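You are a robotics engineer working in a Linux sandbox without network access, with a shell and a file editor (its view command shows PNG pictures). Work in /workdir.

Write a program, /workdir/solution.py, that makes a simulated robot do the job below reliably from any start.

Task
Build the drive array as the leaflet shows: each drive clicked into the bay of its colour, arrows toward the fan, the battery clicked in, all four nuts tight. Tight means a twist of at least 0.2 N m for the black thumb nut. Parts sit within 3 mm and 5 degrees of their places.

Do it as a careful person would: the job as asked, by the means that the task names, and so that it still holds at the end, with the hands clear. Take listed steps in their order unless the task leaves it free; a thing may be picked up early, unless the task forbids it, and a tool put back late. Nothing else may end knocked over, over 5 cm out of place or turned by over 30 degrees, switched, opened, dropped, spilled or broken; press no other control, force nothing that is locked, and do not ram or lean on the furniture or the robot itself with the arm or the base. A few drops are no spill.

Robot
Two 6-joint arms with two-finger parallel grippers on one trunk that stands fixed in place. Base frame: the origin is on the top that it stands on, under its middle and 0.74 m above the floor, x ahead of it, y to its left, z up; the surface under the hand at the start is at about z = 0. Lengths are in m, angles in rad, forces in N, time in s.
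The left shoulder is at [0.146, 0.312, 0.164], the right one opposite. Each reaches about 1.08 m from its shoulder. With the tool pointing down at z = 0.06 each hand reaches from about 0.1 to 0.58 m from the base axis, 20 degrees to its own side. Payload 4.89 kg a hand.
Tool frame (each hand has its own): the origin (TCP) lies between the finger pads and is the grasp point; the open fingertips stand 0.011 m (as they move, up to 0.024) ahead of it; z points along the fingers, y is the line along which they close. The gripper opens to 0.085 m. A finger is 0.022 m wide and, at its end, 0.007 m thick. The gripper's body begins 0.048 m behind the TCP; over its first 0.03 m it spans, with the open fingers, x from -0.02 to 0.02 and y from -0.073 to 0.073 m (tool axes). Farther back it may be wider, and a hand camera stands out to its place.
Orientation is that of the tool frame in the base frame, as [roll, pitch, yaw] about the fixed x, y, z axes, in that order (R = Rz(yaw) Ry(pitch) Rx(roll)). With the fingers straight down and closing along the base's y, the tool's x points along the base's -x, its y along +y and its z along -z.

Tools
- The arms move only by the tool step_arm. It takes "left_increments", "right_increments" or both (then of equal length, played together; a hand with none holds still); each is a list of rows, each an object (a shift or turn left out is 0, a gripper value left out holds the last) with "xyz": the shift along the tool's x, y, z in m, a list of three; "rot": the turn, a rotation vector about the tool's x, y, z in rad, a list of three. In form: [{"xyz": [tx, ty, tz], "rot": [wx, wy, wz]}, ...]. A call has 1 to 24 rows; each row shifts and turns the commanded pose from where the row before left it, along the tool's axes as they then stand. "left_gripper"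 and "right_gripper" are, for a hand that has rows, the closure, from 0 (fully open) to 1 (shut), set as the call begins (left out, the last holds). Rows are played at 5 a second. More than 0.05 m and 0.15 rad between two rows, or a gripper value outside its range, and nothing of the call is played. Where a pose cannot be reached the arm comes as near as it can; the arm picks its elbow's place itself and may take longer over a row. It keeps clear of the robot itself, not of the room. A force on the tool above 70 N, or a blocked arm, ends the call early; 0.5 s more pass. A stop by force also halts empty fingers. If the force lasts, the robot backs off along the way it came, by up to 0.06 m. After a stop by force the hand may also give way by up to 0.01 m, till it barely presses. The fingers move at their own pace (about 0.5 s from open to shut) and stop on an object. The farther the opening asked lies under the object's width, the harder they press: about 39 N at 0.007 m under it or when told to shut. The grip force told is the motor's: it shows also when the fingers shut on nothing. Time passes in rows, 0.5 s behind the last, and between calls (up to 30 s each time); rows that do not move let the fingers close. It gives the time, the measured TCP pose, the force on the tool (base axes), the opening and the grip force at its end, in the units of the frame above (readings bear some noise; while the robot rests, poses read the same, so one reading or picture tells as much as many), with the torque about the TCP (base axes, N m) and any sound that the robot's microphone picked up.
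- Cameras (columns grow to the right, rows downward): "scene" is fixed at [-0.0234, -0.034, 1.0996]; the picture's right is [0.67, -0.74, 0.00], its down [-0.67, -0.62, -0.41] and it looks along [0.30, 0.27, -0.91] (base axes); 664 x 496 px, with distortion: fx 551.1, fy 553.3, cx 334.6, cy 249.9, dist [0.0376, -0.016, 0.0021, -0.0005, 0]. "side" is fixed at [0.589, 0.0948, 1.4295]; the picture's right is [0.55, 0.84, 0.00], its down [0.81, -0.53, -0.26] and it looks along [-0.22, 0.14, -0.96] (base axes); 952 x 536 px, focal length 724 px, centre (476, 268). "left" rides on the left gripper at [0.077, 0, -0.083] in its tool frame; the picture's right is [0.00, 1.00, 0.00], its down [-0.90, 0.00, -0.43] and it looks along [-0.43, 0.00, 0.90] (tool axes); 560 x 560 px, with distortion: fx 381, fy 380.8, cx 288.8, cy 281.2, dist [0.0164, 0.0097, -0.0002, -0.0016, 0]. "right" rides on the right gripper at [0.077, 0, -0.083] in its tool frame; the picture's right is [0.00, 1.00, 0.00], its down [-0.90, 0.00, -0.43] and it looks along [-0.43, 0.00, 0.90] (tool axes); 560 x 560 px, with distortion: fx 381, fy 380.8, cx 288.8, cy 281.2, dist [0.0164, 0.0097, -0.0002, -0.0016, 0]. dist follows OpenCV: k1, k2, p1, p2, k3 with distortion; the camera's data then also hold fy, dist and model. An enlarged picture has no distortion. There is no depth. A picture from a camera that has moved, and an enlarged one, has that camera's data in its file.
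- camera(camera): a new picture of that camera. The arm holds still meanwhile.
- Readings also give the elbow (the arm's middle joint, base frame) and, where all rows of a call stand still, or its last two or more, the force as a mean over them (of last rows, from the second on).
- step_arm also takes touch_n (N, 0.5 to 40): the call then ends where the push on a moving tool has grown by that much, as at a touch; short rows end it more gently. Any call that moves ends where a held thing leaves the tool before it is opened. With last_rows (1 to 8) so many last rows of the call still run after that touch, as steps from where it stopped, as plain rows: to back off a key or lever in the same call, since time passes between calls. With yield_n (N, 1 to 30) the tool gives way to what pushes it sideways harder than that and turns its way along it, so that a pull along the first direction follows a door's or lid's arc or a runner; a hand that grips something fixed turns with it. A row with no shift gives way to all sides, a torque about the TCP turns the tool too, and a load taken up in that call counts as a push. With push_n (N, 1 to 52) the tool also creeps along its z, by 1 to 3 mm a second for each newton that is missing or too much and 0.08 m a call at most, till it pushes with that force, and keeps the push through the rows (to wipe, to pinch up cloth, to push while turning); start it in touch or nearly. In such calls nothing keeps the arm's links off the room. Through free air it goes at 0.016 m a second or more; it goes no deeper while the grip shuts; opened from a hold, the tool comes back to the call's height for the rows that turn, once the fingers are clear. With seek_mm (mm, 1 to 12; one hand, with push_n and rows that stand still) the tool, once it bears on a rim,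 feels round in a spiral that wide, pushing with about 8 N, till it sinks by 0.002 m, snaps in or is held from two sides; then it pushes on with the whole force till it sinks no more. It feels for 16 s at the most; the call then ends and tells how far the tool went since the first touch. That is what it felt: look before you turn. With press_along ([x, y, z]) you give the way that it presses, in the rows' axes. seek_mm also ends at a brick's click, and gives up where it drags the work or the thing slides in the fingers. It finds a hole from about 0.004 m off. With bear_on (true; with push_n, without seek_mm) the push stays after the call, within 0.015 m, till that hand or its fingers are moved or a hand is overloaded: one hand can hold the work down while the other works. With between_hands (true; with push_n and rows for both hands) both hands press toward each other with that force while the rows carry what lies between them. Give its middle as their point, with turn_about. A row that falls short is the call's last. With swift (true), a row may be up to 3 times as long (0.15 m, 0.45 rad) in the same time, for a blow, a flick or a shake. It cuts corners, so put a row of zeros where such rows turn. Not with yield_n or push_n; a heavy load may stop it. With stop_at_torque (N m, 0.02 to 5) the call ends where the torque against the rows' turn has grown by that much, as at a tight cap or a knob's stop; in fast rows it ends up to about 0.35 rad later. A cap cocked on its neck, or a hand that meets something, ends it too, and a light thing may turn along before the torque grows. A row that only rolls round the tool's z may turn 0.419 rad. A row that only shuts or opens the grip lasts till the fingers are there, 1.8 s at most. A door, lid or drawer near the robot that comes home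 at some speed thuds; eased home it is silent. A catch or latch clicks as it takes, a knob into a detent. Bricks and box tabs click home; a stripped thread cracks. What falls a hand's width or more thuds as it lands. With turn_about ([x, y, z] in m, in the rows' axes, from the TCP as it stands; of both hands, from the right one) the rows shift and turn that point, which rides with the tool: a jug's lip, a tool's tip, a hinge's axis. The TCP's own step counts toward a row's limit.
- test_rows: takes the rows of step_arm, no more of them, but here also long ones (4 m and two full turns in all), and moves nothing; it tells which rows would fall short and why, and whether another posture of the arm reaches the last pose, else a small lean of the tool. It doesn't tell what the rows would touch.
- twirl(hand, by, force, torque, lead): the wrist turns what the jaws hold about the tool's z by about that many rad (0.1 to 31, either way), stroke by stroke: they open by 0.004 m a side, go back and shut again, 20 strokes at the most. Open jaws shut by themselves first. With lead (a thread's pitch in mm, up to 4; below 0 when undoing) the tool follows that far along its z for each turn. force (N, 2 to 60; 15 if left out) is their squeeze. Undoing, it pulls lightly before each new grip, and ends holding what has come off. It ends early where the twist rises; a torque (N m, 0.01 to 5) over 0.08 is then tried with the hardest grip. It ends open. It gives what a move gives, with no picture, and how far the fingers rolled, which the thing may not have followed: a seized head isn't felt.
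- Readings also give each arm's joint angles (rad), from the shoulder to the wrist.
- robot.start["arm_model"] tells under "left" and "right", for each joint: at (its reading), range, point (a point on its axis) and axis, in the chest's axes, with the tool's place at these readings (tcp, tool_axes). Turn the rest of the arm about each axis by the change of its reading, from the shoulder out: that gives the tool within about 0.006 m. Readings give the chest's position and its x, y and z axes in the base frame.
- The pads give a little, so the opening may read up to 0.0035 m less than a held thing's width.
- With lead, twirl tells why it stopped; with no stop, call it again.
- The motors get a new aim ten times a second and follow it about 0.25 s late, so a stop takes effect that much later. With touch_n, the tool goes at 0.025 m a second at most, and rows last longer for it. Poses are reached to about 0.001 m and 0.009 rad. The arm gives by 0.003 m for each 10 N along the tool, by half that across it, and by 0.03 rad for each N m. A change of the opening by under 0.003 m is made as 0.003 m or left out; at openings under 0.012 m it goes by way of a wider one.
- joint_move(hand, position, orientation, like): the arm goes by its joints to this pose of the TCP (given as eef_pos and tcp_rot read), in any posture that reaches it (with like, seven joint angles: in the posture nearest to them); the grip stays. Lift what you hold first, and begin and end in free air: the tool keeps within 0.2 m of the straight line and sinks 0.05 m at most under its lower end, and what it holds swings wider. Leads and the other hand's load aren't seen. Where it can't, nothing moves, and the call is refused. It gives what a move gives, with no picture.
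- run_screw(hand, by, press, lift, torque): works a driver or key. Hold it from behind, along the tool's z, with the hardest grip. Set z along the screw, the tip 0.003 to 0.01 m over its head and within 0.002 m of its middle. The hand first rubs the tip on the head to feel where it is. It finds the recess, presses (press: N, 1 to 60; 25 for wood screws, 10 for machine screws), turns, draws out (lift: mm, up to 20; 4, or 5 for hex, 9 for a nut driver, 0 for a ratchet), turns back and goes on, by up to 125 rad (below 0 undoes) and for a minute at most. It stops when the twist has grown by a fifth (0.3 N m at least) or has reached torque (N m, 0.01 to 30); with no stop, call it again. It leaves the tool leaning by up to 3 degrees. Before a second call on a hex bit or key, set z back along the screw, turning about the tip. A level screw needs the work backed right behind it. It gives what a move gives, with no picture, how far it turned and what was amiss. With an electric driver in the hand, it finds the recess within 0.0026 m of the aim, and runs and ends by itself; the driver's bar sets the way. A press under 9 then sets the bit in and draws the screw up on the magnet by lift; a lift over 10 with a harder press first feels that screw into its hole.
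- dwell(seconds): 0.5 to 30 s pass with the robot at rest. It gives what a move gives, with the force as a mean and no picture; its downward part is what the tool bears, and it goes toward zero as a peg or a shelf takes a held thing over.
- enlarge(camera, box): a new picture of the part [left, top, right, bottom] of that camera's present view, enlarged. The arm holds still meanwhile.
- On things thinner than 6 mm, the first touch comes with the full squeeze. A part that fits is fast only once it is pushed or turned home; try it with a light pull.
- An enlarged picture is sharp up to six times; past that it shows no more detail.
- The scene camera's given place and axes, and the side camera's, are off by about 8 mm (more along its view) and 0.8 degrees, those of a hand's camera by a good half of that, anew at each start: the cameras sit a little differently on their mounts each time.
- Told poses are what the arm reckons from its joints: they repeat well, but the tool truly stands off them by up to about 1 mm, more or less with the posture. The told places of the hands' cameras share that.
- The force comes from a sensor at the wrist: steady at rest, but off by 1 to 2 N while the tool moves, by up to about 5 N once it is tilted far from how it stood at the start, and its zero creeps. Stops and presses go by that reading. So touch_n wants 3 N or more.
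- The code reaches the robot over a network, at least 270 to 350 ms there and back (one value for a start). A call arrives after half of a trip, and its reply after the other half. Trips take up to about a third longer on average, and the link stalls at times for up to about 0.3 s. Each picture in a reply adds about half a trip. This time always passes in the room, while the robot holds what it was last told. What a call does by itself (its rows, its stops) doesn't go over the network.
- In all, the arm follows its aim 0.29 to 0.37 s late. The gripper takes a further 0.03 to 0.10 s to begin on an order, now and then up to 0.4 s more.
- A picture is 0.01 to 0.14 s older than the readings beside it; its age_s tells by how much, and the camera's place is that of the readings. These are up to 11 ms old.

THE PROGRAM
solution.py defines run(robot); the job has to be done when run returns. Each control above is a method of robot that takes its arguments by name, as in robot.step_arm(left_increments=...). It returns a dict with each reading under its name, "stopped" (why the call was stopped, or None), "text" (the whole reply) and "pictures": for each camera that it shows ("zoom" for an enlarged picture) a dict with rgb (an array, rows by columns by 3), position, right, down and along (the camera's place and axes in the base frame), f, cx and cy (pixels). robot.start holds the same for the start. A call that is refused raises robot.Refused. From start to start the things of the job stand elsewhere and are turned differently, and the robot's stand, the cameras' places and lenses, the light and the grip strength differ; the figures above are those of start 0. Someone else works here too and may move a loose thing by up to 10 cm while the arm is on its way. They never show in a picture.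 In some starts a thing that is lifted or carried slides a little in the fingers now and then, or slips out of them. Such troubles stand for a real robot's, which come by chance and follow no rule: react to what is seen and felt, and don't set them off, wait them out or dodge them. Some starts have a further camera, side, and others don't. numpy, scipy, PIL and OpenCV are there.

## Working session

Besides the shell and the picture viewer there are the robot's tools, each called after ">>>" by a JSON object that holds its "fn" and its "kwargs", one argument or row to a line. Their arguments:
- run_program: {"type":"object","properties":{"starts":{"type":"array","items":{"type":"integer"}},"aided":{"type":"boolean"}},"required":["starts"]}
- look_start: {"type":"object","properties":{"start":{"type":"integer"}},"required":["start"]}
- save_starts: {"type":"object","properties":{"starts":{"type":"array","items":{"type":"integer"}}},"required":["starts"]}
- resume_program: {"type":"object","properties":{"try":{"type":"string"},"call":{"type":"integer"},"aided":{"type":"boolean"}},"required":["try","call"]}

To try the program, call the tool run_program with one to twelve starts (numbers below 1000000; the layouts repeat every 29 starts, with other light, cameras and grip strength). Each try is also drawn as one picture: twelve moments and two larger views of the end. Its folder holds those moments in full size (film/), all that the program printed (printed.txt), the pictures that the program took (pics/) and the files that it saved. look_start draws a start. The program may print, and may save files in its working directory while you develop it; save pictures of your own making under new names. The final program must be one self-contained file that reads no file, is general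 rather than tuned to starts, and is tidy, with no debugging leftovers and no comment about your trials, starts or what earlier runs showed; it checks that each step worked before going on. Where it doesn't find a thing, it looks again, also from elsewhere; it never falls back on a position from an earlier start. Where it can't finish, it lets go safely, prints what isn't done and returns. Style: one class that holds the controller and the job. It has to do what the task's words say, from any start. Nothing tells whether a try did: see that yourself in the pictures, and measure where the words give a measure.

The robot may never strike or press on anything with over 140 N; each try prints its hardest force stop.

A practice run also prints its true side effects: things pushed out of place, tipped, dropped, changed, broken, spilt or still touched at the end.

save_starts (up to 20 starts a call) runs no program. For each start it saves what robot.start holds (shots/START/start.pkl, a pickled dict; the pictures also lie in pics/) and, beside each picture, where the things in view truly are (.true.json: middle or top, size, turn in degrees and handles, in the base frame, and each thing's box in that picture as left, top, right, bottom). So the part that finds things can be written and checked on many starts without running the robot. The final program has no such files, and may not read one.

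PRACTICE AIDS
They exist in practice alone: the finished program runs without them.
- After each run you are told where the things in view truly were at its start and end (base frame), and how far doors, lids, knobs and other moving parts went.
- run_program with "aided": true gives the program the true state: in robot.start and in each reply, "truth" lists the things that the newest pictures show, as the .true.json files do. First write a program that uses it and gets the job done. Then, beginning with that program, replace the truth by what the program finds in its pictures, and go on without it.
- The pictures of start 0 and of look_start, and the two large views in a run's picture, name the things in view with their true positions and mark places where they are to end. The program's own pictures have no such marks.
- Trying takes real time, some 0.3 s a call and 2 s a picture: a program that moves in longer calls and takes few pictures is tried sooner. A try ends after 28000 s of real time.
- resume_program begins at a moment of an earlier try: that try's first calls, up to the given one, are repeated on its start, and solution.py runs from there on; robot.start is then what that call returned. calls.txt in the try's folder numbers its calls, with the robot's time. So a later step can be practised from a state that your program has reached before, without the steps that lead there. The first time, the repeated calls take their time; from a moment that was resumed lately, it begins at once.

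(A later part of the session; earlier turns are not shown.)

```bash
cd /workdir && ls && cat build.sh && cat lg.sh && wc -l src/*.py && ls -d runs/* tries/* 2>/dev/null | tail -30
```

```text
__pycache__
ba.npy
ba.py
ba2.py
build.sh
cam0.py
ds.py
dv.py
e1.py
e2.py
e3.py
e4.py
e5.py
ed.py
fake.py
fk.sh
lg.sh
lib0.py
m1.py
pics
ps.py
runs
sh2.py
sheet.py
shots
show_truth.py
solution.py
src
st.py
start0
t1.py
t10.py
t11.py
t12.py
t13.py
t14.py
t15.py
t16.py
t17.py
t18.py
t19.py
t2.py
t20.py
t3.py
t4.py
t5.py
t6.py
t7.py
t8.py
t9.py
tmp
tr.py
v
cd /workdir/src
case $1 in
 dev) (cat a_head.py b_vision.py b2_shapes.py b3_search.py c_motion.py d_look.py e_job.py; echo; echo "CHECK = ${CHECK:-0}"; cat dev_log.py $2) > ../solution.py;;
 *) cat a_head.py b_vision.py b2_shapes.py b3_search.py c_motion.py d_look.py e_job.py f_run.py > ../solution.py;;
esac
cd ..; python -m py_compile solution.py; wc -l solution.py
# lg.sh RUN from to
sed -n "$2,$3p" /workdir/runs/$1/log.txt | sed -e 's/stops so far: [0-9]*, the hardest at [0-9]* N\( | \)\?//; s/ *$//' | grep -v " pic " | grep -vE "step . [0-9]+s.*g8[45]\.[0-9] c=0.0$" | sed -e 's/ step / /; s/stopped in row \([0-9]*\) ([a-z]* hand): /r\1 /; s/from first start/d/; s/; the commanded pose is now the measured one//; s/ lead=1.0 torque=0.3//; s/the twist at the wrist //' | cut -c1-${4:-200}
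  344 src/a_head.py
  170 src/b2_shapes.py
  159 src/b3_search.py
  107 src/b_vision.py
  273 src/c_motion.py
  186 src/d_look.py
   95 src/dev_aided.py
   78 src/dev_log.py
  282 src/e_job.py
    4 src/f_run.py
 1698 total
runs/008_start13
runs/008_start14
runs/008_start15
runs/008_start17
runs/008_start2
runs/008_start21
runs/008_start22
runs/008_start4
runs/008_start5
runs/008_start9
runs/009_start0
runs/009_start4
runs/009_start9
runs/010_start0
runs/010_start4
runs/010_start9
runs/011_start4
runs/012_start0
runs/013_start29
runs/013_start30
runs/013_start31
runs/013_start32
runs/013_start33
runs/013_start34
runs/013_start35
runs/013_start38
runs/013_start42
runs/013_start44
runs/013_start49
runs/013_start51
```

```bash
cd /workdir && cat src/a_head.py
```

```text
"""Builds the drive array: battery and drives, fan and filter, sleeves, top plate, thumb nuts."""
import contextlib
import itertools
from types import SimpleNamespace as Record

import cv2
import numpy as np
from scipy import ndimage
from scipy.optimize import least_squares
from scipy.spatial.transform import Rotation

HANDS = ('right', 'left')
UP = np.array([0.0, 0.0, 1.0])
OPEN = 0.085
LIFT = 0.035  # clears rack, holder and pegs

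# The kit, in metres. The chassis frame lies in the middle of its top, with y toward the battery bay.
BOARD_TOP, DECK, BAY_DEPTH, POST_TOP = 0.009, 0.045, 0.026, 0.101
CHASSIS = (0.125, 0.270, 0.036)
POSTS = [(x, y) for y in (0.122, -0.122) for x in (-0.05, 0.05)]
BAYS = {'battery': 0.110, 'red': 0.074, 'yellow': 0.041, 'green': 0.008, 'blue': -0.025,
        'fan': -0.064, 'filter': -0.099}
DRIVES = ('red', 'yellow', 'green', 'blue')
LABEL, LABEL_X = (0.0153, 0.0223), 0.0515
SIZES = {'battery': (0.050, 0.020, 0.072), 'fan': (0.080, 0.025, 0.098), 'filter': (0.080, 0.012, 0.106),
         'sleeve': (0.016, 0.016, 0.086), 'nut': (0.027, 0.027, 0.016), 'plate': (0.125, 0.270, 0.003),
         **{colour: (0.076, 0.013, 0.104) for colour in DRIVES}}
ROUND, CLICKING = ('sleeve', 'nut'), ('battery', *DRIVES)
HANDLE, HANDLE_TOP = (0.016, 0.108, 0.009), 0.040
STEPS = (('battery', 'yellow', 'blue', 'red', 'green'), ('fan', 'filter'), ('sleeve',) * 4, ('plate',), ('nut',) * 4)
NUT_TORQUE, PITCH_MM = 0.3, 1.0
# Hue and its spread in degrees, and the least saturation.
HUES = {'red': (0, 12, 0.45), 'yellow': (52, 10, 0.5), 'green': (128, 28, 0.35), 'blue': (226, 20, 0.35), 'battery': (25, 7, 0.68)}
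FAINT = 0.012  # the contrast per pixel of an edge that is barely seen
CELL = 0.0015  # the grain of maps of the table


# ---------------------------------------------------------------- poses

def pose(position=(0, 0, 0), rotvec=(0, 0, 0)):
    T = np.eye(4)
    T[:3, :3] = Rotation.from_rotvec(rotvec).as_matrix()
    T[:3, 3] = position
    return T


def spin(angle):
    return pose(rotvec=(0, 0, angle))


def lean(angle):
    return pose(rotvec=(0, angle, 0))


def shifted(T, shift):
    return pose(shift) @ T


def raised(T, height):
    return shifted(T, UP * height)


def inverse(T):
    return np.linalg.inv(T)


def apply(T, points):
    return np.asarray(points, float) @ np.swapaxes(T[..., :3, :3], -1, -2) + (T[:3, 3] if T.ndim == 2 else T[:, None, :3, 3])


def step_between(A, B):
    """Shift and rotation vector that take pose A to pose B, in A's axes."""
    D = inverse(A) @ B
    return D[..., :3, 3], Rotation.from_matrix(D[..., :3, :3]).as_rotvec()


def unit(v):
    return v / np.maximum(np.linalg.norm(v, axis=-1, keepdims=True), 1e-12)


def dot(a, b):
    return np.einsum('...i,...i->...', a, b)


def heading(T):
    return np.arctan2(T[1, 0], T[0, 0])


def slant(T):
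    """Angle between a pose's z axis and the vertical, whichever way up."""
    return np.arccos(min(1.0, abs(T[2, 2])))


def levelled(T, height):
    return pose((*T[:2, 3], height)) @ spin(heading(T))


DOWN = lean(np.pi)
QUARTER_TURNS = np.pi / 2 * np.array([(0, 1, 0), (1, 0, 0), (0, -1, 0), (-1, 0, 0)])


# ---------------------------------------------------------------- the arms' geometry

def read_arm(model, chest):
    """Link lengths and limits of one arm, from the model that the robot tells."""
    point, axis, limit = (np.array(model[key]) for key in ('point', 'axis', 'range'))
    wrist = abs((point[6] - point[5]) @ axis[5])
    return Record(base=point[0] + chest, offset=(point[5] - point[0]) @ axis[1],
                  upper=np.linalg.norm(np.cross(point[3] - point[1], axis[1])),
                  fore=np.linalg.norm(point[4] - point[3]), wrist=wrist,
                  tool=np.sqrt(np.sum((model['tcp'] - point[5]) ** 2) - wrist ** 2),
                  low=np.array([-2.0, limit[1, 0], 0.25, -1.3, 0.5, limit[6, 0]]) + 0.05,
                  high=np.array([2.0, limit[1, 1], limit[3, 1], 1.3, np.pi - 0.5, limit[6, 1]]) - 0.05)


def arm_plane(angle):
    zero = np.zeros_like(angle)
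    return np.stack([np.cos(angle), np.sin(angle), zero], -1), np.stack([-np.sin(angle), np.cos(angle), zero], -1)


def posture_for(arm, T):
    """Elbow-up angles (heading, shoulder, elbow, wrist pitch, wrist side, roll) for tool poses; NaN out of reach."""
    x, z = T[..., :3, 0], T[..., :3, 2]
    w = T[..., :3, 3] - arm.tool * z - arm.base
    with np.errstate(invalid='ignore'):
        turn = np.arctan2(w[..., 1], w[..., 0]) - np.arcsin(arm.offset / np.hypot(w[..., 0], w[..., 1]))
        out, across = arm_plane(turn)
        link = unit(np.cross(z, across))
        pitch = np.arctan2(-link[..., 2], dot(link, out))
        a, b = dot(w, out) - arm.wrist * np.cos(pitch), w[..., 2] + arm.wrist * np.sin(pitch)
        elbow = np.arccos((a * a + b * b - arm.upper ** 2 - arm.fore ** 2) / (2 * arm.upper * arm.fore))
        shoulder = np.arctan2(a, b) - np.arctan2(arm.fore * np.sin(elbow), arm.upper + arm.fore * np.cos(elbow))
        roll = np.arctan2(-dot(x, np.cross(z, link)), -dot(x, link))
        return np.stack([turn, shoulder, elbow, pitch, np.arccos(dot(z, across)), roll], -1)


def skeleton(arm, q):
    """Tool poses and link capsules (end, end, radius) for rows of postures."""
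    turn, shoulder, elbow, pitch, side, roll = np.atleast_2d(q).T[..., None]
    out, across = arm_plane(turn[:, 0])
    inward = np.sign(arm.offset) * across
    base = arm.base + 0 * out
    bend = base + arm.upper * (np.sin(shoulder) * out + np.cos(shoulder) * UP)
    end = bend + arm.fore * (np.sin(shoulder + elbow) * out + np.cos(shoulder + elbow) * UP)
    link = np.cos(pitch) * out - np.sin(pitch) * UP
    z = np.cos(side) * across - np.sin(side) * (np.sin(pitch) * out + np.cos(pitch) * UP)
    x = -np.cos(roll) * link - np.sin(roll) * np.cross(z, link)
    first = end + arm.offset * across
    second = first + arm.wrist * link
    T = np.tile(np.eye(4), (len(out), 1, 1))
    T[:, :3] = np.stack([x, np.cross(z, x), z, second + arm.tool * z], -1)
    capsules = [(base - 0.1 * UP, base + 0.02 * UP, 0.075), (base + 0.125 * inward, bend + 0.125 * inward, 0.088),
                (bend, end, 0.058), (end - 0.013 * inward, first, 0.05), (first, second, 0.05), (second - 0.01 * z, second + 0.1 * z, 0.048)]
    return T, capsules


def finger_lead(gap):
    """How far the fingertips stand ahead of the TCP at this opening."""
    return np.sqrt(0.0575 ** 2 - (gap / 2 - 0.0056) ** 2) - 0.033


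def hand_balls(gap):
    """Balls (x, y, z, radius) in the tool frame that cover the fingers, the gripper's body and the camera."""
    tip, half = finger_lead(gap), gap / 2
    balls = [(0.082, 0, -0.097, 0.032), (0.05, 0, -0.11, 0.025), (0, 0, -0.12, 0.042), (0, 0, -0.085, 0.04)]
    for s in (-1, 1):
        balls += [(x, s * (half + 0.0037), tip - h, 0.0038) for x in (-0.0075, 0, 0.0075) for h in (0.0035, 0.0105)]
        balls += [(x, s * (half + y), tip - 0.0005, 0.0005) for x in (-0.0105, 0.0105) for y in (0.0005, 0.0065)]
        balls += [(x, s * (half + 0.0065), tip - h, 0.0068) for x in (-0.0055, 0.0055) for h in (0.022, 0.032)]
        balls += [(x, s * (half + 0.016), tip - 0.05, 0.012) for x in (-0.008, 0.008)]
        balls += [(0, s * (0.036 + half * 0.4), -0.058, 0.022), (0, s * 0.015, -0.068, 0.022)]
    return np.array(balls)


def box_gaps(points, boxes):
    """Signed distance from each point to the nearest of the boxes (pose, size)."""
    frames = inverse(np.array([T for T, _ in boxes]))
    local = points @ frames[:, :3, :3].reshape(-1, 3).T
    d = np.abs(local.reshape(*points.shape[:-1], -1, 3) + frames[:, :3, 3]) - np.array([size for _, size in boxes]) / 2
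    return (np.linalg.norm(np.maximum(d, 0), axis=-1) + np.minimum(d.max(-1), 0)).min(-1)


def capsule_gaps(points, capsules):
    """Distance from each point (rows, n, 3) to the nearest of the capsules."""
    gaps = []
    for a, b, radius in capsules:
        a, span = a[:, None], (b - a)[:, None]
        along = np.clip(dot(points - a, span) / dot(span, span), 0, 1)
        gaps.append(np.linalg.norm(points - a - along[..., None] * span, axis=-1) - radius)
    return np.min(gaps, 0)


def capsule_balls(capsules):
    """Centres (rows, n, 3) and radii of balls strung along capsules."""
    centres, radii = [], []
    for a, b, radius in capsules:
        count = int(np.nanmax(np.linalg.norm(b - a, axis=-1), initial=0) / 0.04) + 2
        centres += [a + (b - a) * t for t in np.linspace(0, 1, count)]
        radii += [radius] * count
    return np.stack(centres, 1), np.array(radii)


def snapped(T):
    """The nearest pose that the arm can be aimed at: whole millimetres and half degrees."""
    angles = np.round(Rotation.from_matrix(T[:3, :3]).as_euler('xyz', degrees=True) * 2) / 2
    return pose(np.round(T[:3, 3], 3), Rotation.from_euler('xyz', angles, degrees=True).as_rotvec())


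def line(A, B, stride=0.045, turn=0.135):
    """Poses in equal steps from A to B, A left out."""
    shift, rotvec = step_between(A, B)
    count = int(max(np.linalg.norm(shift) / stride, np.linalg.norm(rotvec) / turn) - 1e-6) + 1
    return [A @ pose(shift * k / count, rotvec * k / count) for k in range(1, count + 1)]


def sweep(arm, start, end):
    """Tool poses, each a row apart, as the joints turn evenly from one posture to another."""
    share = np.linspace(0, 1, 61)
    T = skeleton(arm, start + share[:, None] * (end - start))[0]
    shift, rotvec = step_between(T[:-1], T[1:])
    rows = np.r_[0, np.cumsum(np.maximum(np.linalg.norm(shift, axis=1) / 0.045, np.linalg.norm(rotvec, axis=1) / 0.135))]
    share = np.interp(np.linspace(0, rows[-1], int(rows[-1]) + 2)[1:], rows, share)
    return list(skeleton(arm, start + share[:, None] * (end - start))[0])


def rows_along(start, poses):
    shifts, turns = step_between(np.array([start, *poses[:-1]]), np.array(poses))
    return [{'xyz': shift.round(7).tolist(), 'rot': turn.round(7).tolist()} for shift, turn in zip(shifts, turns)]


def part_boxes(kind, T):
    """The boxes (pose, size) that a part fills."""
    if kind != 'plate':
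        return [(T, SIZES[kind])]
    return [(T, SIZES[kind]), (T @ pose((0, 0, HANDLE_TOP / 2 - 0.0015)), (*HANDLE[:2], HANDLE_TOP))]


def boxes_of(parts):
    return [box for part in parts for box in part_boxes(part.kind, part.pose)]


def box_points(T, size):
    """Points over a box, no more than 2 cm apart."""
    spans = [np.linspace(-s / 2, s / 2, int(s / 0.02) + 2) for s in size]
    return apply(T, list(itertools.product(*spans)))


def slab(x, y, top):
    """A box that stands on the table and spans these ranges."""
    return pose((np.mean(x), np.mean(y), 0)), (np.ptp(x), np.ptp(y), 2 * top)


def square(centre, half):
    return np.array([centre[:2] - half, centre[:2] + half])


def apart(A, B):
    """Distance and angle between two poses."""
    return [np.linalg.norm(step) for step in step_between(A, B)]


def backed(T, distance):
    """Tool poses drawn back as nearly upward as they can go without the fingers shifting along their closing line."""
    moved, closing = np.array(T), T[..., :3, 1]
    moved[..., :3, 3] += distance * unit(UP - closing * closing[..., 2:])
    return moved


def make_grips(kind, tilts, depths, edgewise=False):
    """Ways to hold a part. A tilt is the fingers' angle to its axis; a depth is how far their tips pass a point 12 mm inside it."""
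    frame, size = np.eye(4), np.array(SIZES[kind])
    if kind == 'plate':
        frame, size = pose((0, 0, HANDLE_TOP - 0.0135)), np.array([*HANDLE[:2], 0.024])
    if kind == 'plate' or edgewise:
        frame, size = frame @ spin(np.pi / 2), size[[1, 0, 2]]
    width, grips = size[1], []
    for yaw, tilt, (rank, depth), spare in itertools.product((0, np.pi), np.radians(tilts), enumerate(depths), (0.012, 0.007)):
        turn = spin(yaw) @ lean(np.pi + tilt)
        anchor = -np.sign(turn[:3, 2]) * (np.abs(turn[:3, 2]) > 0.64) * np.maximum(size / 2 - 0.012, 0)
        grips.append(Record(pose=frame @ pose(anchor) @ turn @ pose((0, 0, depth - finger_lead(width))), width=width,
                            gap=min(width + spare, OPEN), cost=0.25 * rank + 0.15 * (spare < 0.01)))
    return grips


def nut_grips(tilts, asides, depths):
    """Ways to hold a nut by its rim: the fingers' angle to its axis, and how far their tips stand aside of its middle and pass it."""
    width, rim, grips = 0.026, np.linspace(-0.004, 0.008, 13)[:, None] * UP, []
    for yaw, tilt, aside, depth, spare in itertools.product((0, np.pi), np.radians(tilts), asides, depths, (0.012, 0.007)):
        T = pose(rim.mean(0)) @ spin(yaw) @ lean(np.pi + tilt) @ pose((aside, 0, depth - finger_lead(width)))
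        across, _, along = apply(inverse(T), rim).T
        hold = np.mean((np.abs(across) < 0.009) & (along < finger_lead(width) - 0.002))
        if hold > 0.25:
            grips.append(Record(pose=T, width=width, gap=width + spare, cost=1.3 - hold - 50 * depth + 20 * abs(aside) + 0.15 * (spare < 0.01)))
    return grips


def seating_grips(kind):
    """The grips in which a part can be put into its place."""
    if kind == 'nut':
        return nut_grips([0], [0], (0.007, 0.0045, 0.002, 0))
    tilts = [0] if kind == 'plate' else [0, -8, 8, -15, 15, -22, 22, -30, 30, -38, 38]
    return make_grips(kind, tilts, (0.008,) if kind == 'plate' else (0.011, 0.005))


def turning_grips(kind, T, tilts=range(-165, 180, 15)):
    """The grips in which a part that lies at T can be lifted to be set down another way up."""
    if kind == 'plate':
        return seating_grips(kind)
    if kind == 'nut':
        return nut_grips(tilts, (0, -0.003, 0.003, -0.006, 0.006), (0.007, 0.005, 0.0035, 0.002, 0.0005))
    flat = kind in BAYS and abs(T[2, 1]) > 0.7
    return make_grips(kind, tilts, (0, -0.004, -0.007) if flat else (0.005, 0.001, -0.003), flat)


def lying(kind):
    """The turns that lay a part on one of its sides."""
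    return {'plate': [], 'sleeve': [lean(np.pi / 2)], 'nut': [lean(np.pi / 2)]}.get(kind, [pose(rotvec=turn) for turn in QUARTER_TURNS])


def alike(kind, T):
    """Poses that a part's symmetry makes the same as T, as far as they offer other grips."""
    if kind not in ROUND:
        return [T]
    level = T @ spin(np.arctan2(T[2, 1], T[2, 0]))
    if kind == 'nut':
        return [(T if slant(T) < 0.1 else level) @ spin(k * np.pi / 6) for k in range(6)]
    return [T @ spin(k * np.pi / 8) for k in range(8)] if slant(T) < 0.3 else [level, level @ lean(np.pi)]


def is_entered(kind, offset, depth):
    """Whether a part that stands off its place by this offset has gone into its bay or onto its posts."""
    return (np.hypot(*offset[:2, 3]) < 0.004 and -0.004 < offset[2, 3] < depth - 0.002 and offset[2, 2] > 0.99 and
            (kind in ROUND or offset[0, 0] > 0.99))


def is_home(kind, offset):
    """Whether a part that stands off its place by this offset sits there. A sleeve's height shows only roughly from above."""
    corners = apply(offset, [(*post, 0) for post in POSTS])[:, 2]
    return (np.hypot(*offset[:2, 3]) < 0.0028 and offset[2, 3] < (0.009 if kind == 'sleeve' else 0.0028) and slant(offset) < 0.07 and
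            (kind != 'plate' or np.ptp(corners) < 0.0022))


def load_points(kind, in_hand):
    return np.concatenate([box_points(*box) for box in part_boxes(kind, in_hand)])
```

```bash
cd /workdir && cat src/e_job.py src/f_run.py src/dev_log.py
```

```text
    # ------------------------------------------------------------ handling a part

    def take(self, part, way):
        """Checks from above that the part is still there, and grips it."""
        part.pose, grip = way.source, way.grip
        if not self.travel(backed(part.pose @ grip.pose, self.hover(part)), grip.gap):
            self.shunned.append(part.pose @ grip.pose)
            raise RuntimeError('the hand cannot get over it')
        views, solids = [self.photo(self.surroundings(part, 0.012))], self.solids(part)
        starts = [part.pose @ pose(shift) for shift in ((0, 0, 0), (0.002, 0.002, 0), (-0.002, -0.002, 0), (0.002, -0.002, 0), (-0.002, 0.002, 0))]
        score, T = best_fit(views, SHAPES[part.kind], starts, (0.002, 0.002, 0.001, 0.015, 0.015, 0.05), solids, 0.003)
        if score < 0.55 or (part.kind in DRIVES and slant(T) < 0.5 and apart(T, right_way(views, part.kind, T, solids))[1] > 1):
            part.support = 0
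            raise RuntimeError('it is not where it was')
        part.pose, take = T, T @ grip.pose
        self.settle(backed(take, 0.035), (0, 0, 0.02))
        goal = shifted(self.aim[self.hand], take[:3, 3] - backed(take, 0.035)[:3, 3])
        if not self.glide(goal, stride=0.005, touch_n=5, rest=1):
            self.shunned.append(take)
            if apart(self.tool(), take)[0] > 0.003:
                raise RuntimeError('the fingers met something on their way down')
            self.rise(0.002)
        self.follow([], 0, rest=4)
        if abs(self.opening() - grip.width) > 0.0025:
            self.follow([], grip.gap, rest=3)
            raise RuntimeError('the fingers did not get hold of it')
        nominal = inverse(grip.pose)
        part.in_hand = shifted(nominal, ((inverse(self.tool()) @ T)[:3, 3] - nominal[:3, 3]) * (1, 0, 1))
        part.grip, part.source, self.held, self.heard = grip, T, part, ''

    def lift(self):
        if not self.rise(LIFT, stride=0.007, touch_n=15, rest=0):
            self.release()
            raise RuntimeError('it is stuck')

    def measure(self, points):
        """Finds how the held part sits in the fingers, where it may have slid; returns the view."""
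        part = self.held
        view = self.photo(np.r_[self.surroundings(part, 0.012), points])
        expected = view.tool @ part.in_hand
        closing = np.abs(expected[:3, :3].T @ view.tool[:3, 1])
        give = np.r_[0.0007 * closing + (0.0007 if part.kind == 'plate' else 0.002) * (1 - closing), 0.008 + 0.03 * closing]
        form, solids = SHAPES[part.kind], self.solids(part)
        score, T = best_fit([view], form, [raised(expected, -slide) for slide in np.arange(-1, 6) * 0.0025], give, solids, 0.002)
        if score < 0.62:
            chance = np.random.default_rng(0)
            starts = [view.tool @ pose(chance.normal(0, 0.003, 3) * (1, 0, 1) + (0, 0, 0.015)) @ lean(chance.normal(0, 0.12)) @
                      pose((0, 0, -0.015)) @ inverse(view.tool) @ raised(expected, -0.004) for _ in range(40)]
            score, T = best_fit([view], form, [T] + starts, 3 * give, solids, 0.003)
        if score > 0.45:
            part.in_hand, part.pose = inverse(view.tool) @ T, T
        return view

    def foot_height(self, part, goal):
        """How high the held part is over its goal."""
        return (self.tool() @ part.in_hand)[2, 3] - goal[2, 3]

    def release(self):
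        gap, self.held = min(self.held.grip.width + 0.007, OPEN), None
        self.follow([], gap, rest=3)

    def set_down(self, goals):
        """Sets the held part down at the first of the goals that the hand can get to, or else where it came from."""
        part = self.held
        goals = [*goals, part.source]
        puts = np.array(goals) @ inverse(part.in_hand)
        room = self.clearance(self.hand, raised(puts, 0.002), min(part.grip.width + 0.007, OPEN), self.obstacles(part))
        for k in [*np.flatnonzero(room[:-1] > -0.002)[:8], -1]:
            if self.travel(raised(puts[k], LIFT)):
                self.measure(np.empty((0, 3)))
                self.glide(raised(goals[k] @ inverse(part.in_hand), 0.012), stride=0.02)
                break
        self.rise(-self.foot_height(part, goals[k]) - 0.008, stride=0.003, touch_n=3.5)
        self.release()
        part.sure = False
        self.glide(backed(self.aim[self.hand], 0.05), stride=0.02)

    def turn_up(self, part):
        """Sets a part that cannot be taken straight to its place down on a free spot: upright, or else with room to turn it."""
        for stances in ([np.eye(4)], lying(part.kind), [lean(np.pi)]):
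            goals = [goal for goal in self.resting_places(part, stances) if goal[2, 2] > 0.9 or self.can_turn(part, goal)]
            if way := self.choose(part, turning_grips(part.kind, part.pose), goals, 0.015):
                self.take(part, way)
                self.lift()
                self.set_down([goals[way.goal], *goals])
                return
        raise RuntimeError('no grip on it is in reach')

    def target(self, part, seat, view):
        """Where the part belongs, going by a view from above that place."""
        if part.kind in BAYS or part.kind == 'sleeve':
            self.track_chassis(view)
        if part.kind in ROUND:
            top = self.chassis @ pose((*seat[:2, 3], POST_TOP))
            for span in (1, 5):
                starts = [top @ pose((x, y, 0)) for x, y in itertools.product(np.arange(-span, span + 1) * 0.0015, repeat=2)]
                score, T = best_fit([view], SHAPES['post'], starts, (0.002, 0.002, 0.0003, 0.003, 0.003, 0.01), self.solids(), 0.001)
                if score > 0.55:
                    self.move_chassis(shifted(self.chassis, (T - top)[:3, 3]))
                if score > 0.55 or part.kind == 'sleeve':
                    break
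            else:
                raise RuntimeError('its post is not to be seen')
        return self.chassis @ seat

    def feel_in(self):
        """Lets the hand feel for the opening under the part that it has set on a rim."""
        self.play([{}] * 3, push_n=9, seek_mm=3, press_along=(-self.tool()[2, :3]).tolist())

    def rock(self):
        """Wiggles the held plate under a light push, so that no corner stays caught on a post's shoulder."""
        moves = ('rot', (0, 0, 0.009)), ('xyz', (0, 0.001, 0)), ('xyz', (0.001, 0, 0))
        self.play([{key: [times * value for value in move]} for key, move in moves for times in (1, 0, -2, 0, 1, 0, 0)], push_n=5)

    def enter(self, part, seat, depth):
        """Lines the held part up with its bay or post and lowers it till it is surely in."""
        kind, foot = part.kind, pose((0, 0, -SIZES[part.kind][2] / 2))
        rim = depth - (0.002 if kind == 'nut' else 0.0035)
        for attempt in range(5):
            over = raised(self.chassis @ seat @ inverse(part.in_hand), depth + (0.04 if kind in ROUND else 0.02))
            if not (self.glide(over) if attempt else self.travel(over)):
                raise RuntimeError('the hand cannot get to its place')
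            mouth = raised(self.chassis @ seat @ foot, depth)
            view = self.measure(box_points(mouth, (0.03, 0.03, 0.02) if kind == 'nut' else (0.13, 0.11, 0.01)))
            if kind == 'nut' and (slant(part.in_hand) > 0.06 or abs(part.in_hand[0, 3]) > 0.0025):
                raise RuntimeError('it sits askew in the fingers')
            goal = self.target(part, seat, view)
            self.settle(raised(goal @ inverse(part.in_hand), depth + 0.006), (part.in_hand @ foot)[:3, 3])
            self.rise(-0.015, stride=0.002, touch_n=4)
            if self.foot_height(part, goal) > rim and attempt >= (2 if kind in BAYS else 0 if kind == 'nut' else 1):
                self.feel_in()
                if kind in BAYS and self.foot_height(part, goal) < rim:
                    self.glide(raised(goal @ inverse(part.in_hand), self.foot_height(part, goal) + 0.002))
            if self.foot_height(part, goal) < rim and np.linalg.norm((part.pose - goal)[:2, 3]) < 0.005:
                return
            self.rise(max(depth - self.foot_height(part, goal), 0) + 0.012, rest=0)
        raise RuntimeError('it does not go in')

    def offset(self, part):
        """Looks at a part that has been let go in its place, and tells how it stands off that."""
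        frame = self.surroundings(part, 0.045 if part.kind in BAYS or part.kind == 'sleeve' else 0.015)
        views = self.views_round(part.pose[:3, 3], 0.33, frame) if part.kind == 'plate' else [self.photo(frame)]
        if part.kind in BAYS or part.kind == 'sleeve':
            self.track_chassis(views[0])
        home = self.chassis @ part.seat
        twists = (0, 0.17, 0.35) if part.kind == 'nut' else (0,)
        starts = [raised(home, height) @ spin(twist) for height in (0, 0.003, 0.006, 0.01) for twist in twists]
        give = (0.0015, 0.0015, 0.003, 0.02, 0.02, 0.2 if part.kind == 'nut' else 0.02)
        score, T = best_fit(views, SHAPES[part.kind], starts, give, self.solids(part), 0.002)
        if score < 0.5:
            raise RuntimeError('it is not to be seen in its place')
        part.pose = T
        return inverse(home) @ T

    def press(self, part):
        """Presses a part in its bay home from above with the shut fingers."""
        top = apply(part.pose, (0, 0, SIZES[part.kind][2] / 2))
        self.glide(shifted(self.aim[self.hand], top + 0.03 * UP - apply(self.aim[self.hand], (0, 0, finger_lead(0)))), gap=0, rest=4)
        self.rise(-0.043, stride=0.003, touch_n=32 if part.kind in CLICKING else 12, rest=3)
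        self.rise(0.05, gap=part.grip.gap)

    def push_home(self, part):
        """Pushes the entered part down, lets it go, and checks that it has clicked and sits in its place."""
        clicks, goal = part.kind in CLICKING, self.chassis @ part.seat
        for _ in range(4):
            self.rise(-self.foot_height(part, goal) - (0.011 if clicks else 0.002), stride=0.004, touch_n=30 if clicks else 12, rest=3)
            if self.foot_height(part, goal) < 0.008:
                break
            if part.kind not in BAYS:
                self.feel_in()
        if part.kind == 'plate':
            self.rock()
        self.rise(self.tool()[2, 3] - self.aim[self.hand][2, 3] + 0.0005, rest=1)
        self.release()
        self.rise(0.06)
        for pressed in range(3):
            if is_home(part.kind, self.offset(part)) and (pressed == 2 or not clicks or 'snap' in self.heard):
                return
            if pressed == 2 or part.kind not in BAYS:
                raise RuntimeError('it does not sit in its place')
            self.press(part)

    def tighten(self, part):
        """Runs the entered nut down its post and tightens it."""
        self.held, arm = None, self.arms[self.hand]
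        for _ in range(4):
            self.note(self.robot.twirl(hand=self.hand, by=25, lead=PITCH_MM, torque=NUT_TORQUE))
            self.aim[self.hand], tight = self.tool(), 'rose to the torque' in self.now['text']
            roll = posture_for(arm, self.tool())[5]
            self.glide(raised(self.tool(), 0.02) @ spin(np.clip(roll, arm.low[5] + 0.1, arm.high[5] - 0.1) - roll), gap=0.04)
            if is_home('nut', self.offset(part)) and tight:
                self.rise(0.04)
                return
            upright = pose(part.pose[:3, 3]) @ spin(heading(self.tool() @ DOWN))
            self.settle(upright @ DOWN @ pose((0, 0, 0.004 - finger_lead(0.026))), (0, 0, 0.02))
        raise RuntimeError('it does not get tight')

    def install(self, part):
        """Takes a part to its place and returns True, or sets it down better for the next attempt."""
        seats, depth = self.seats(part.kind)
        begun = [seat for seat in seats if is_entered(part.kind, inverse(self.chassis @ seat) @ part.pose, depth)]
        way = self.choose(part, seating_grips(part.kind), [self.chassis @ seat for seat in begun or seats], depth)
        if way is None:
            self.turn_up(part)
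            return False
        seat = (begun or seats)[way.goal]
        if part.kind == 'plate' and not begun and self.travel(raised(self.chassis @ seat @ way.grip.pose, 0.15), OPEN):
            self.track_chassis(self.photo(box_points(self.chassis @ pose((0, 0, 0.05)), (0.15, 0.29, 0.1))))
        self.take(part, way)
        if not begun:
            self.lift()
            self.enter(part, seat, depth)
        part.seat = seat
        if part.kind == 'nut':
            self.tighten(part)
        else:
            self.push_home(part)
        part.pose = self.chassis @ seat
        return True

    def recover(self, part):
        """Frees the hand after a mishap and finds out where the part is now."""
        self.forget(part)
        self.parts.append(part)
        part.seat = None
        if self.held:
            with contextlib.suppress(RuntimeError):
                self.rise(0.02)
                self.set_down(self.resting_places(part, [np.eye(4)]))
                return
        self.glide(backed(self.aim[self.hand], 0.04), stride=0.02)
        if not (part.support and self.inspect(part)):
            self.look_again(part)

    # ------------------------------------------------------------ the job

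    def prepare(self):
        for self.hand in HANDS:
            self.withdraw()
        self.change_hands()
        self.find_chassis()
        self.unseen = 0.135
        self.calibrate()
        self.scan(*self.survey(), dict.fromkeys(sum(STEPS, ())))
        self.unseen = -1
        self.change_hands()
        self.calibrate()

    def do_step(self, kinds):
        """Installs the parts of one step of the leaflet; one that gives trouble waits till after the others."""
        waiting = list(kinds)
        for _ in range(3 * len(kinds) + 8):
            part = self.find(waiting[0])
            if part is None:
                raise RuntimeError(f'no loose part is to be found for: {waiting[0]}')
            try:
                if self.install(part):
                    waiting.pop(0)
            except (RuntimeError, self.robot.Refused) as trouble:
                print(f'{part.kind}: {trouble}')
                waiting.append(waiting.pop(0))
                self.recover(part)
            if not waiting:
                return
        raise RuntimeError('too many attempts have failed')

    def work(self):
        try:
            self.prepare()
            for kinds in STEPS:
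                self.do_step(kinds)
            print('The drive array is built.')
        except (RuntimeError, self.robot.Refused) as trouble:
            missing = list(sum(STEPS, ()))
            for part in self.parts:
                if part.seat is not None:
                    missing.remove(part.kind)
            print(f'Stopped: {trouble}. Not done: {", ".join(missing)}.')
        if self.held:
            self.set_down([])
        self.rise(0.08)


def run(robot):
    DriveArrayJob(robot).work()


import pickle, time, traceback, builtins
LOG = open('log.txt', 'w')
def log(*a): builtins.print(*a, file=LOG, flush=True)
def print(*a): log('PRINT', *a); builtins.print(*a)
def fmt(v, k=1, d=1): return '[' + ' '.join('%.*f' % (d, x * k) for x in v) + ']'
def ftp(T): return fmt(T[:3, 3], 1000) + ' y%.1f t%.1f' % (np.degrees(heading(T)), np.degrees(np.arccos(np.clip(T[2, 2], -1, 1))))
STACK = []; CAP = 2500
class Spy:
    def __init__(s, robot):
        s.r = robot; s.start = robot.start; s.Refused = robot.Refused; s.n = 0; s.job = None; s.index = []; s.clock = 0
    def __getattr__(s, name):
        def call(**k):
            j = s.job; h = j.hand
            if s.clock > CAP: raise TimeoutError('dev cap')
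            r = getattr(s.r, name)(**k); s.n += 1
            if name in ('camera', 'enlarge'):
                s.index.append(dict(n=s.n, name=name, tag='/'.join(STACK), hand=h, tool=j.tool(), gap=j.opening(), truth=r.get('truth'), correction=j.correction[h], chassis=j.chassis, bench=j.bench, decoys=list(j.decoys), aim=dict(j.aim),
                                    parts=[{a: b for a, b in vars(p).items() if a != 'grip'} for p in j.parts], held=[p is j.held for p in j.parts]))
                log(s.n, 'pic', '/'.join(STACK[1:]), k.get('box'))
            elif name == 'test_rows':
                if 'fall short' in r['text']: log(s.n, 'TEST', r['text'][:260].replace('\n', '|'))
            else:
                ex = [l for l in r['text'].split('\n') if not l.startswith(('left_', 'right_', 'chest', 'clock', 'left joints', 'right joints', 'head pan'))]
                ex = ' | '.join(ex).replace('the force on the tool changed by as much as was asked; the commanded pose now lies on the row\'s line, as far along as the tool got', 'TOUCH')
                o = ' '.join(f'{a}={np.round(b, 2)}' for a, b in k.items() if not a.endswith('increments') and a not in ('hand', 'press_along'))
                s.clock = r['clock']
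                log(s.n, name[:4], h[0].upper(), '%.0fs' % r['clock'], fmt(r[h + '_eef_pos'], 1000), fmt(np.array(r[h + '_tcp_rot']) % (2 * np.pi) - [np.pi, 0, 0] - 2 * np.pi * (np.array(r[h + '_tcp_rot']) < 0) * [0, 1, 1], 57.296),
                    'F', fmt(r.get(h + '_mean force', r[h + '_force'])), 'g%.1f' % (r[h + '_finger_gap'] * 1000), o.replace(h + '_gripper', 'c'), ex)
            return r
        return call
    def save(s): pickle.dump(s.index, open('index.pkl', 'wb'))
def trace(name):
    f = getattr(DriveArrayJob, name)
    def g(self, *a, **k):
        kind = next((getattr(x, 'kind', x) for x in a if isinstance(x, (str, Record))), '')
        STACK.append(name + (' ' + kind if isinstance(kind, str) and kind else ''))
        if name in ('install', 'turn_up', 'recover', 'inspect'): log('=====', name, kind, ftp(a[0].pose)); self.robot.save()
        try:
            r = f(self, *a, **k)
        finally:
            STACK.pop()
        if name == 'choose': log('WAY', r and '%s cost %.2f gap %.0f grip %s take %s put %s' % (r.hand, r.cost, r.grip.gap * 1000, ftp(r.grip.pose @ DOWN), ftp(r.path[0] @ DOWN), ftp(r.path[-1] @ DOWN)))
        if name == 'measure': log('INHAND', ftp(self.held.in_hand), 'moved', fmt((self.held.in_hand - inverse(self.held.grip.pose))[:3, 3], 1000))
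        if name == 'offset': log('OFFSET', r is not None and ftp(r))
        if name == 'target': log('GOAL', ftp(r))
        if name == 'sightings': log('SIGHT', kind, '; '.join('%.2f %s' % (s, ftp(T)) for s, T in r))
        if name == 'inspect': log('INSPECT', r, ftp(a[0].pose))
        if name == 'calibrate': log('CAL', fmt(np.concatenate(step_between(np.eye(4), self.correction[self.hand])), 1000), ftp(self.chassis))
        return r
    setattr(DriveArrayJob, name, g)
for n in 'prepare calibrate survey find_chassis sightings inspect look_again install turn_up recover choose take measure set_down target enter offset press push_home tighten track_chassis'.split(): trace(n)
_best = best_fit
def best_fit(views, form, starts, *a):
    r = _best(views, form, starts, *a)
    if STACK and STACK[-1].split()[0] in ('take', 'measure', 'target', 'offset', 'track_chassis'):
        log('  fit', STACK[-1], next(k for k in SHAPES if SHAPES[k] is form), '%.2f' % r[0], ftp(r[1]), 'from first start', fmt((r[1] - starts[0])[:3, 3], 1000))
    return r
_nut = fit_nut
def fit_nut(*a):
    r = _nut(*a); log('  fit nut %.2f' % r[0], len(a[0]), 'views'); return r
def run(robot):
    spy = Spy(robot); j = DriveArrayJob(spy); spy.job = j
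    try:
        j.work()
        if CHECK:
            out = []
            for p in [p for p in j.parts if p.kind == 'nut' and p.seat is not None]:
                for k in (0, 1.57, -1.57, 3.14):
                    over = pose(p.pose[:3, 3]) @ spin(j.facing(p.pose[:3, 3]) + k) @ DOWN @ pose((0, 0, 0.004 - finger_lead(0.026)))
                    if j.travel(raised(over, 0.02), 0.04):
                        j.offset(p); j.settle(shifted(over, p.pose[:3, 3] - apply(over, (0, 0, finger_lead(0.026) - 0.004))), (0, 0, 0.02))
                        j.note(spy.twirl(hand=j.hand, by=2, lead=1.0, torque=0.22)); j.aim[j.hand] = j.tool(); j.rise(0.05, gap=0.04)
                        break
    except TimeoutError: print('CAP')
    except Exception: log(traceback.format_exc()); print('EXC', traceback.format_exc()[-400:])
    spy.save(); log('cpu', time.process_time(), 'clock', spy.clock)
```

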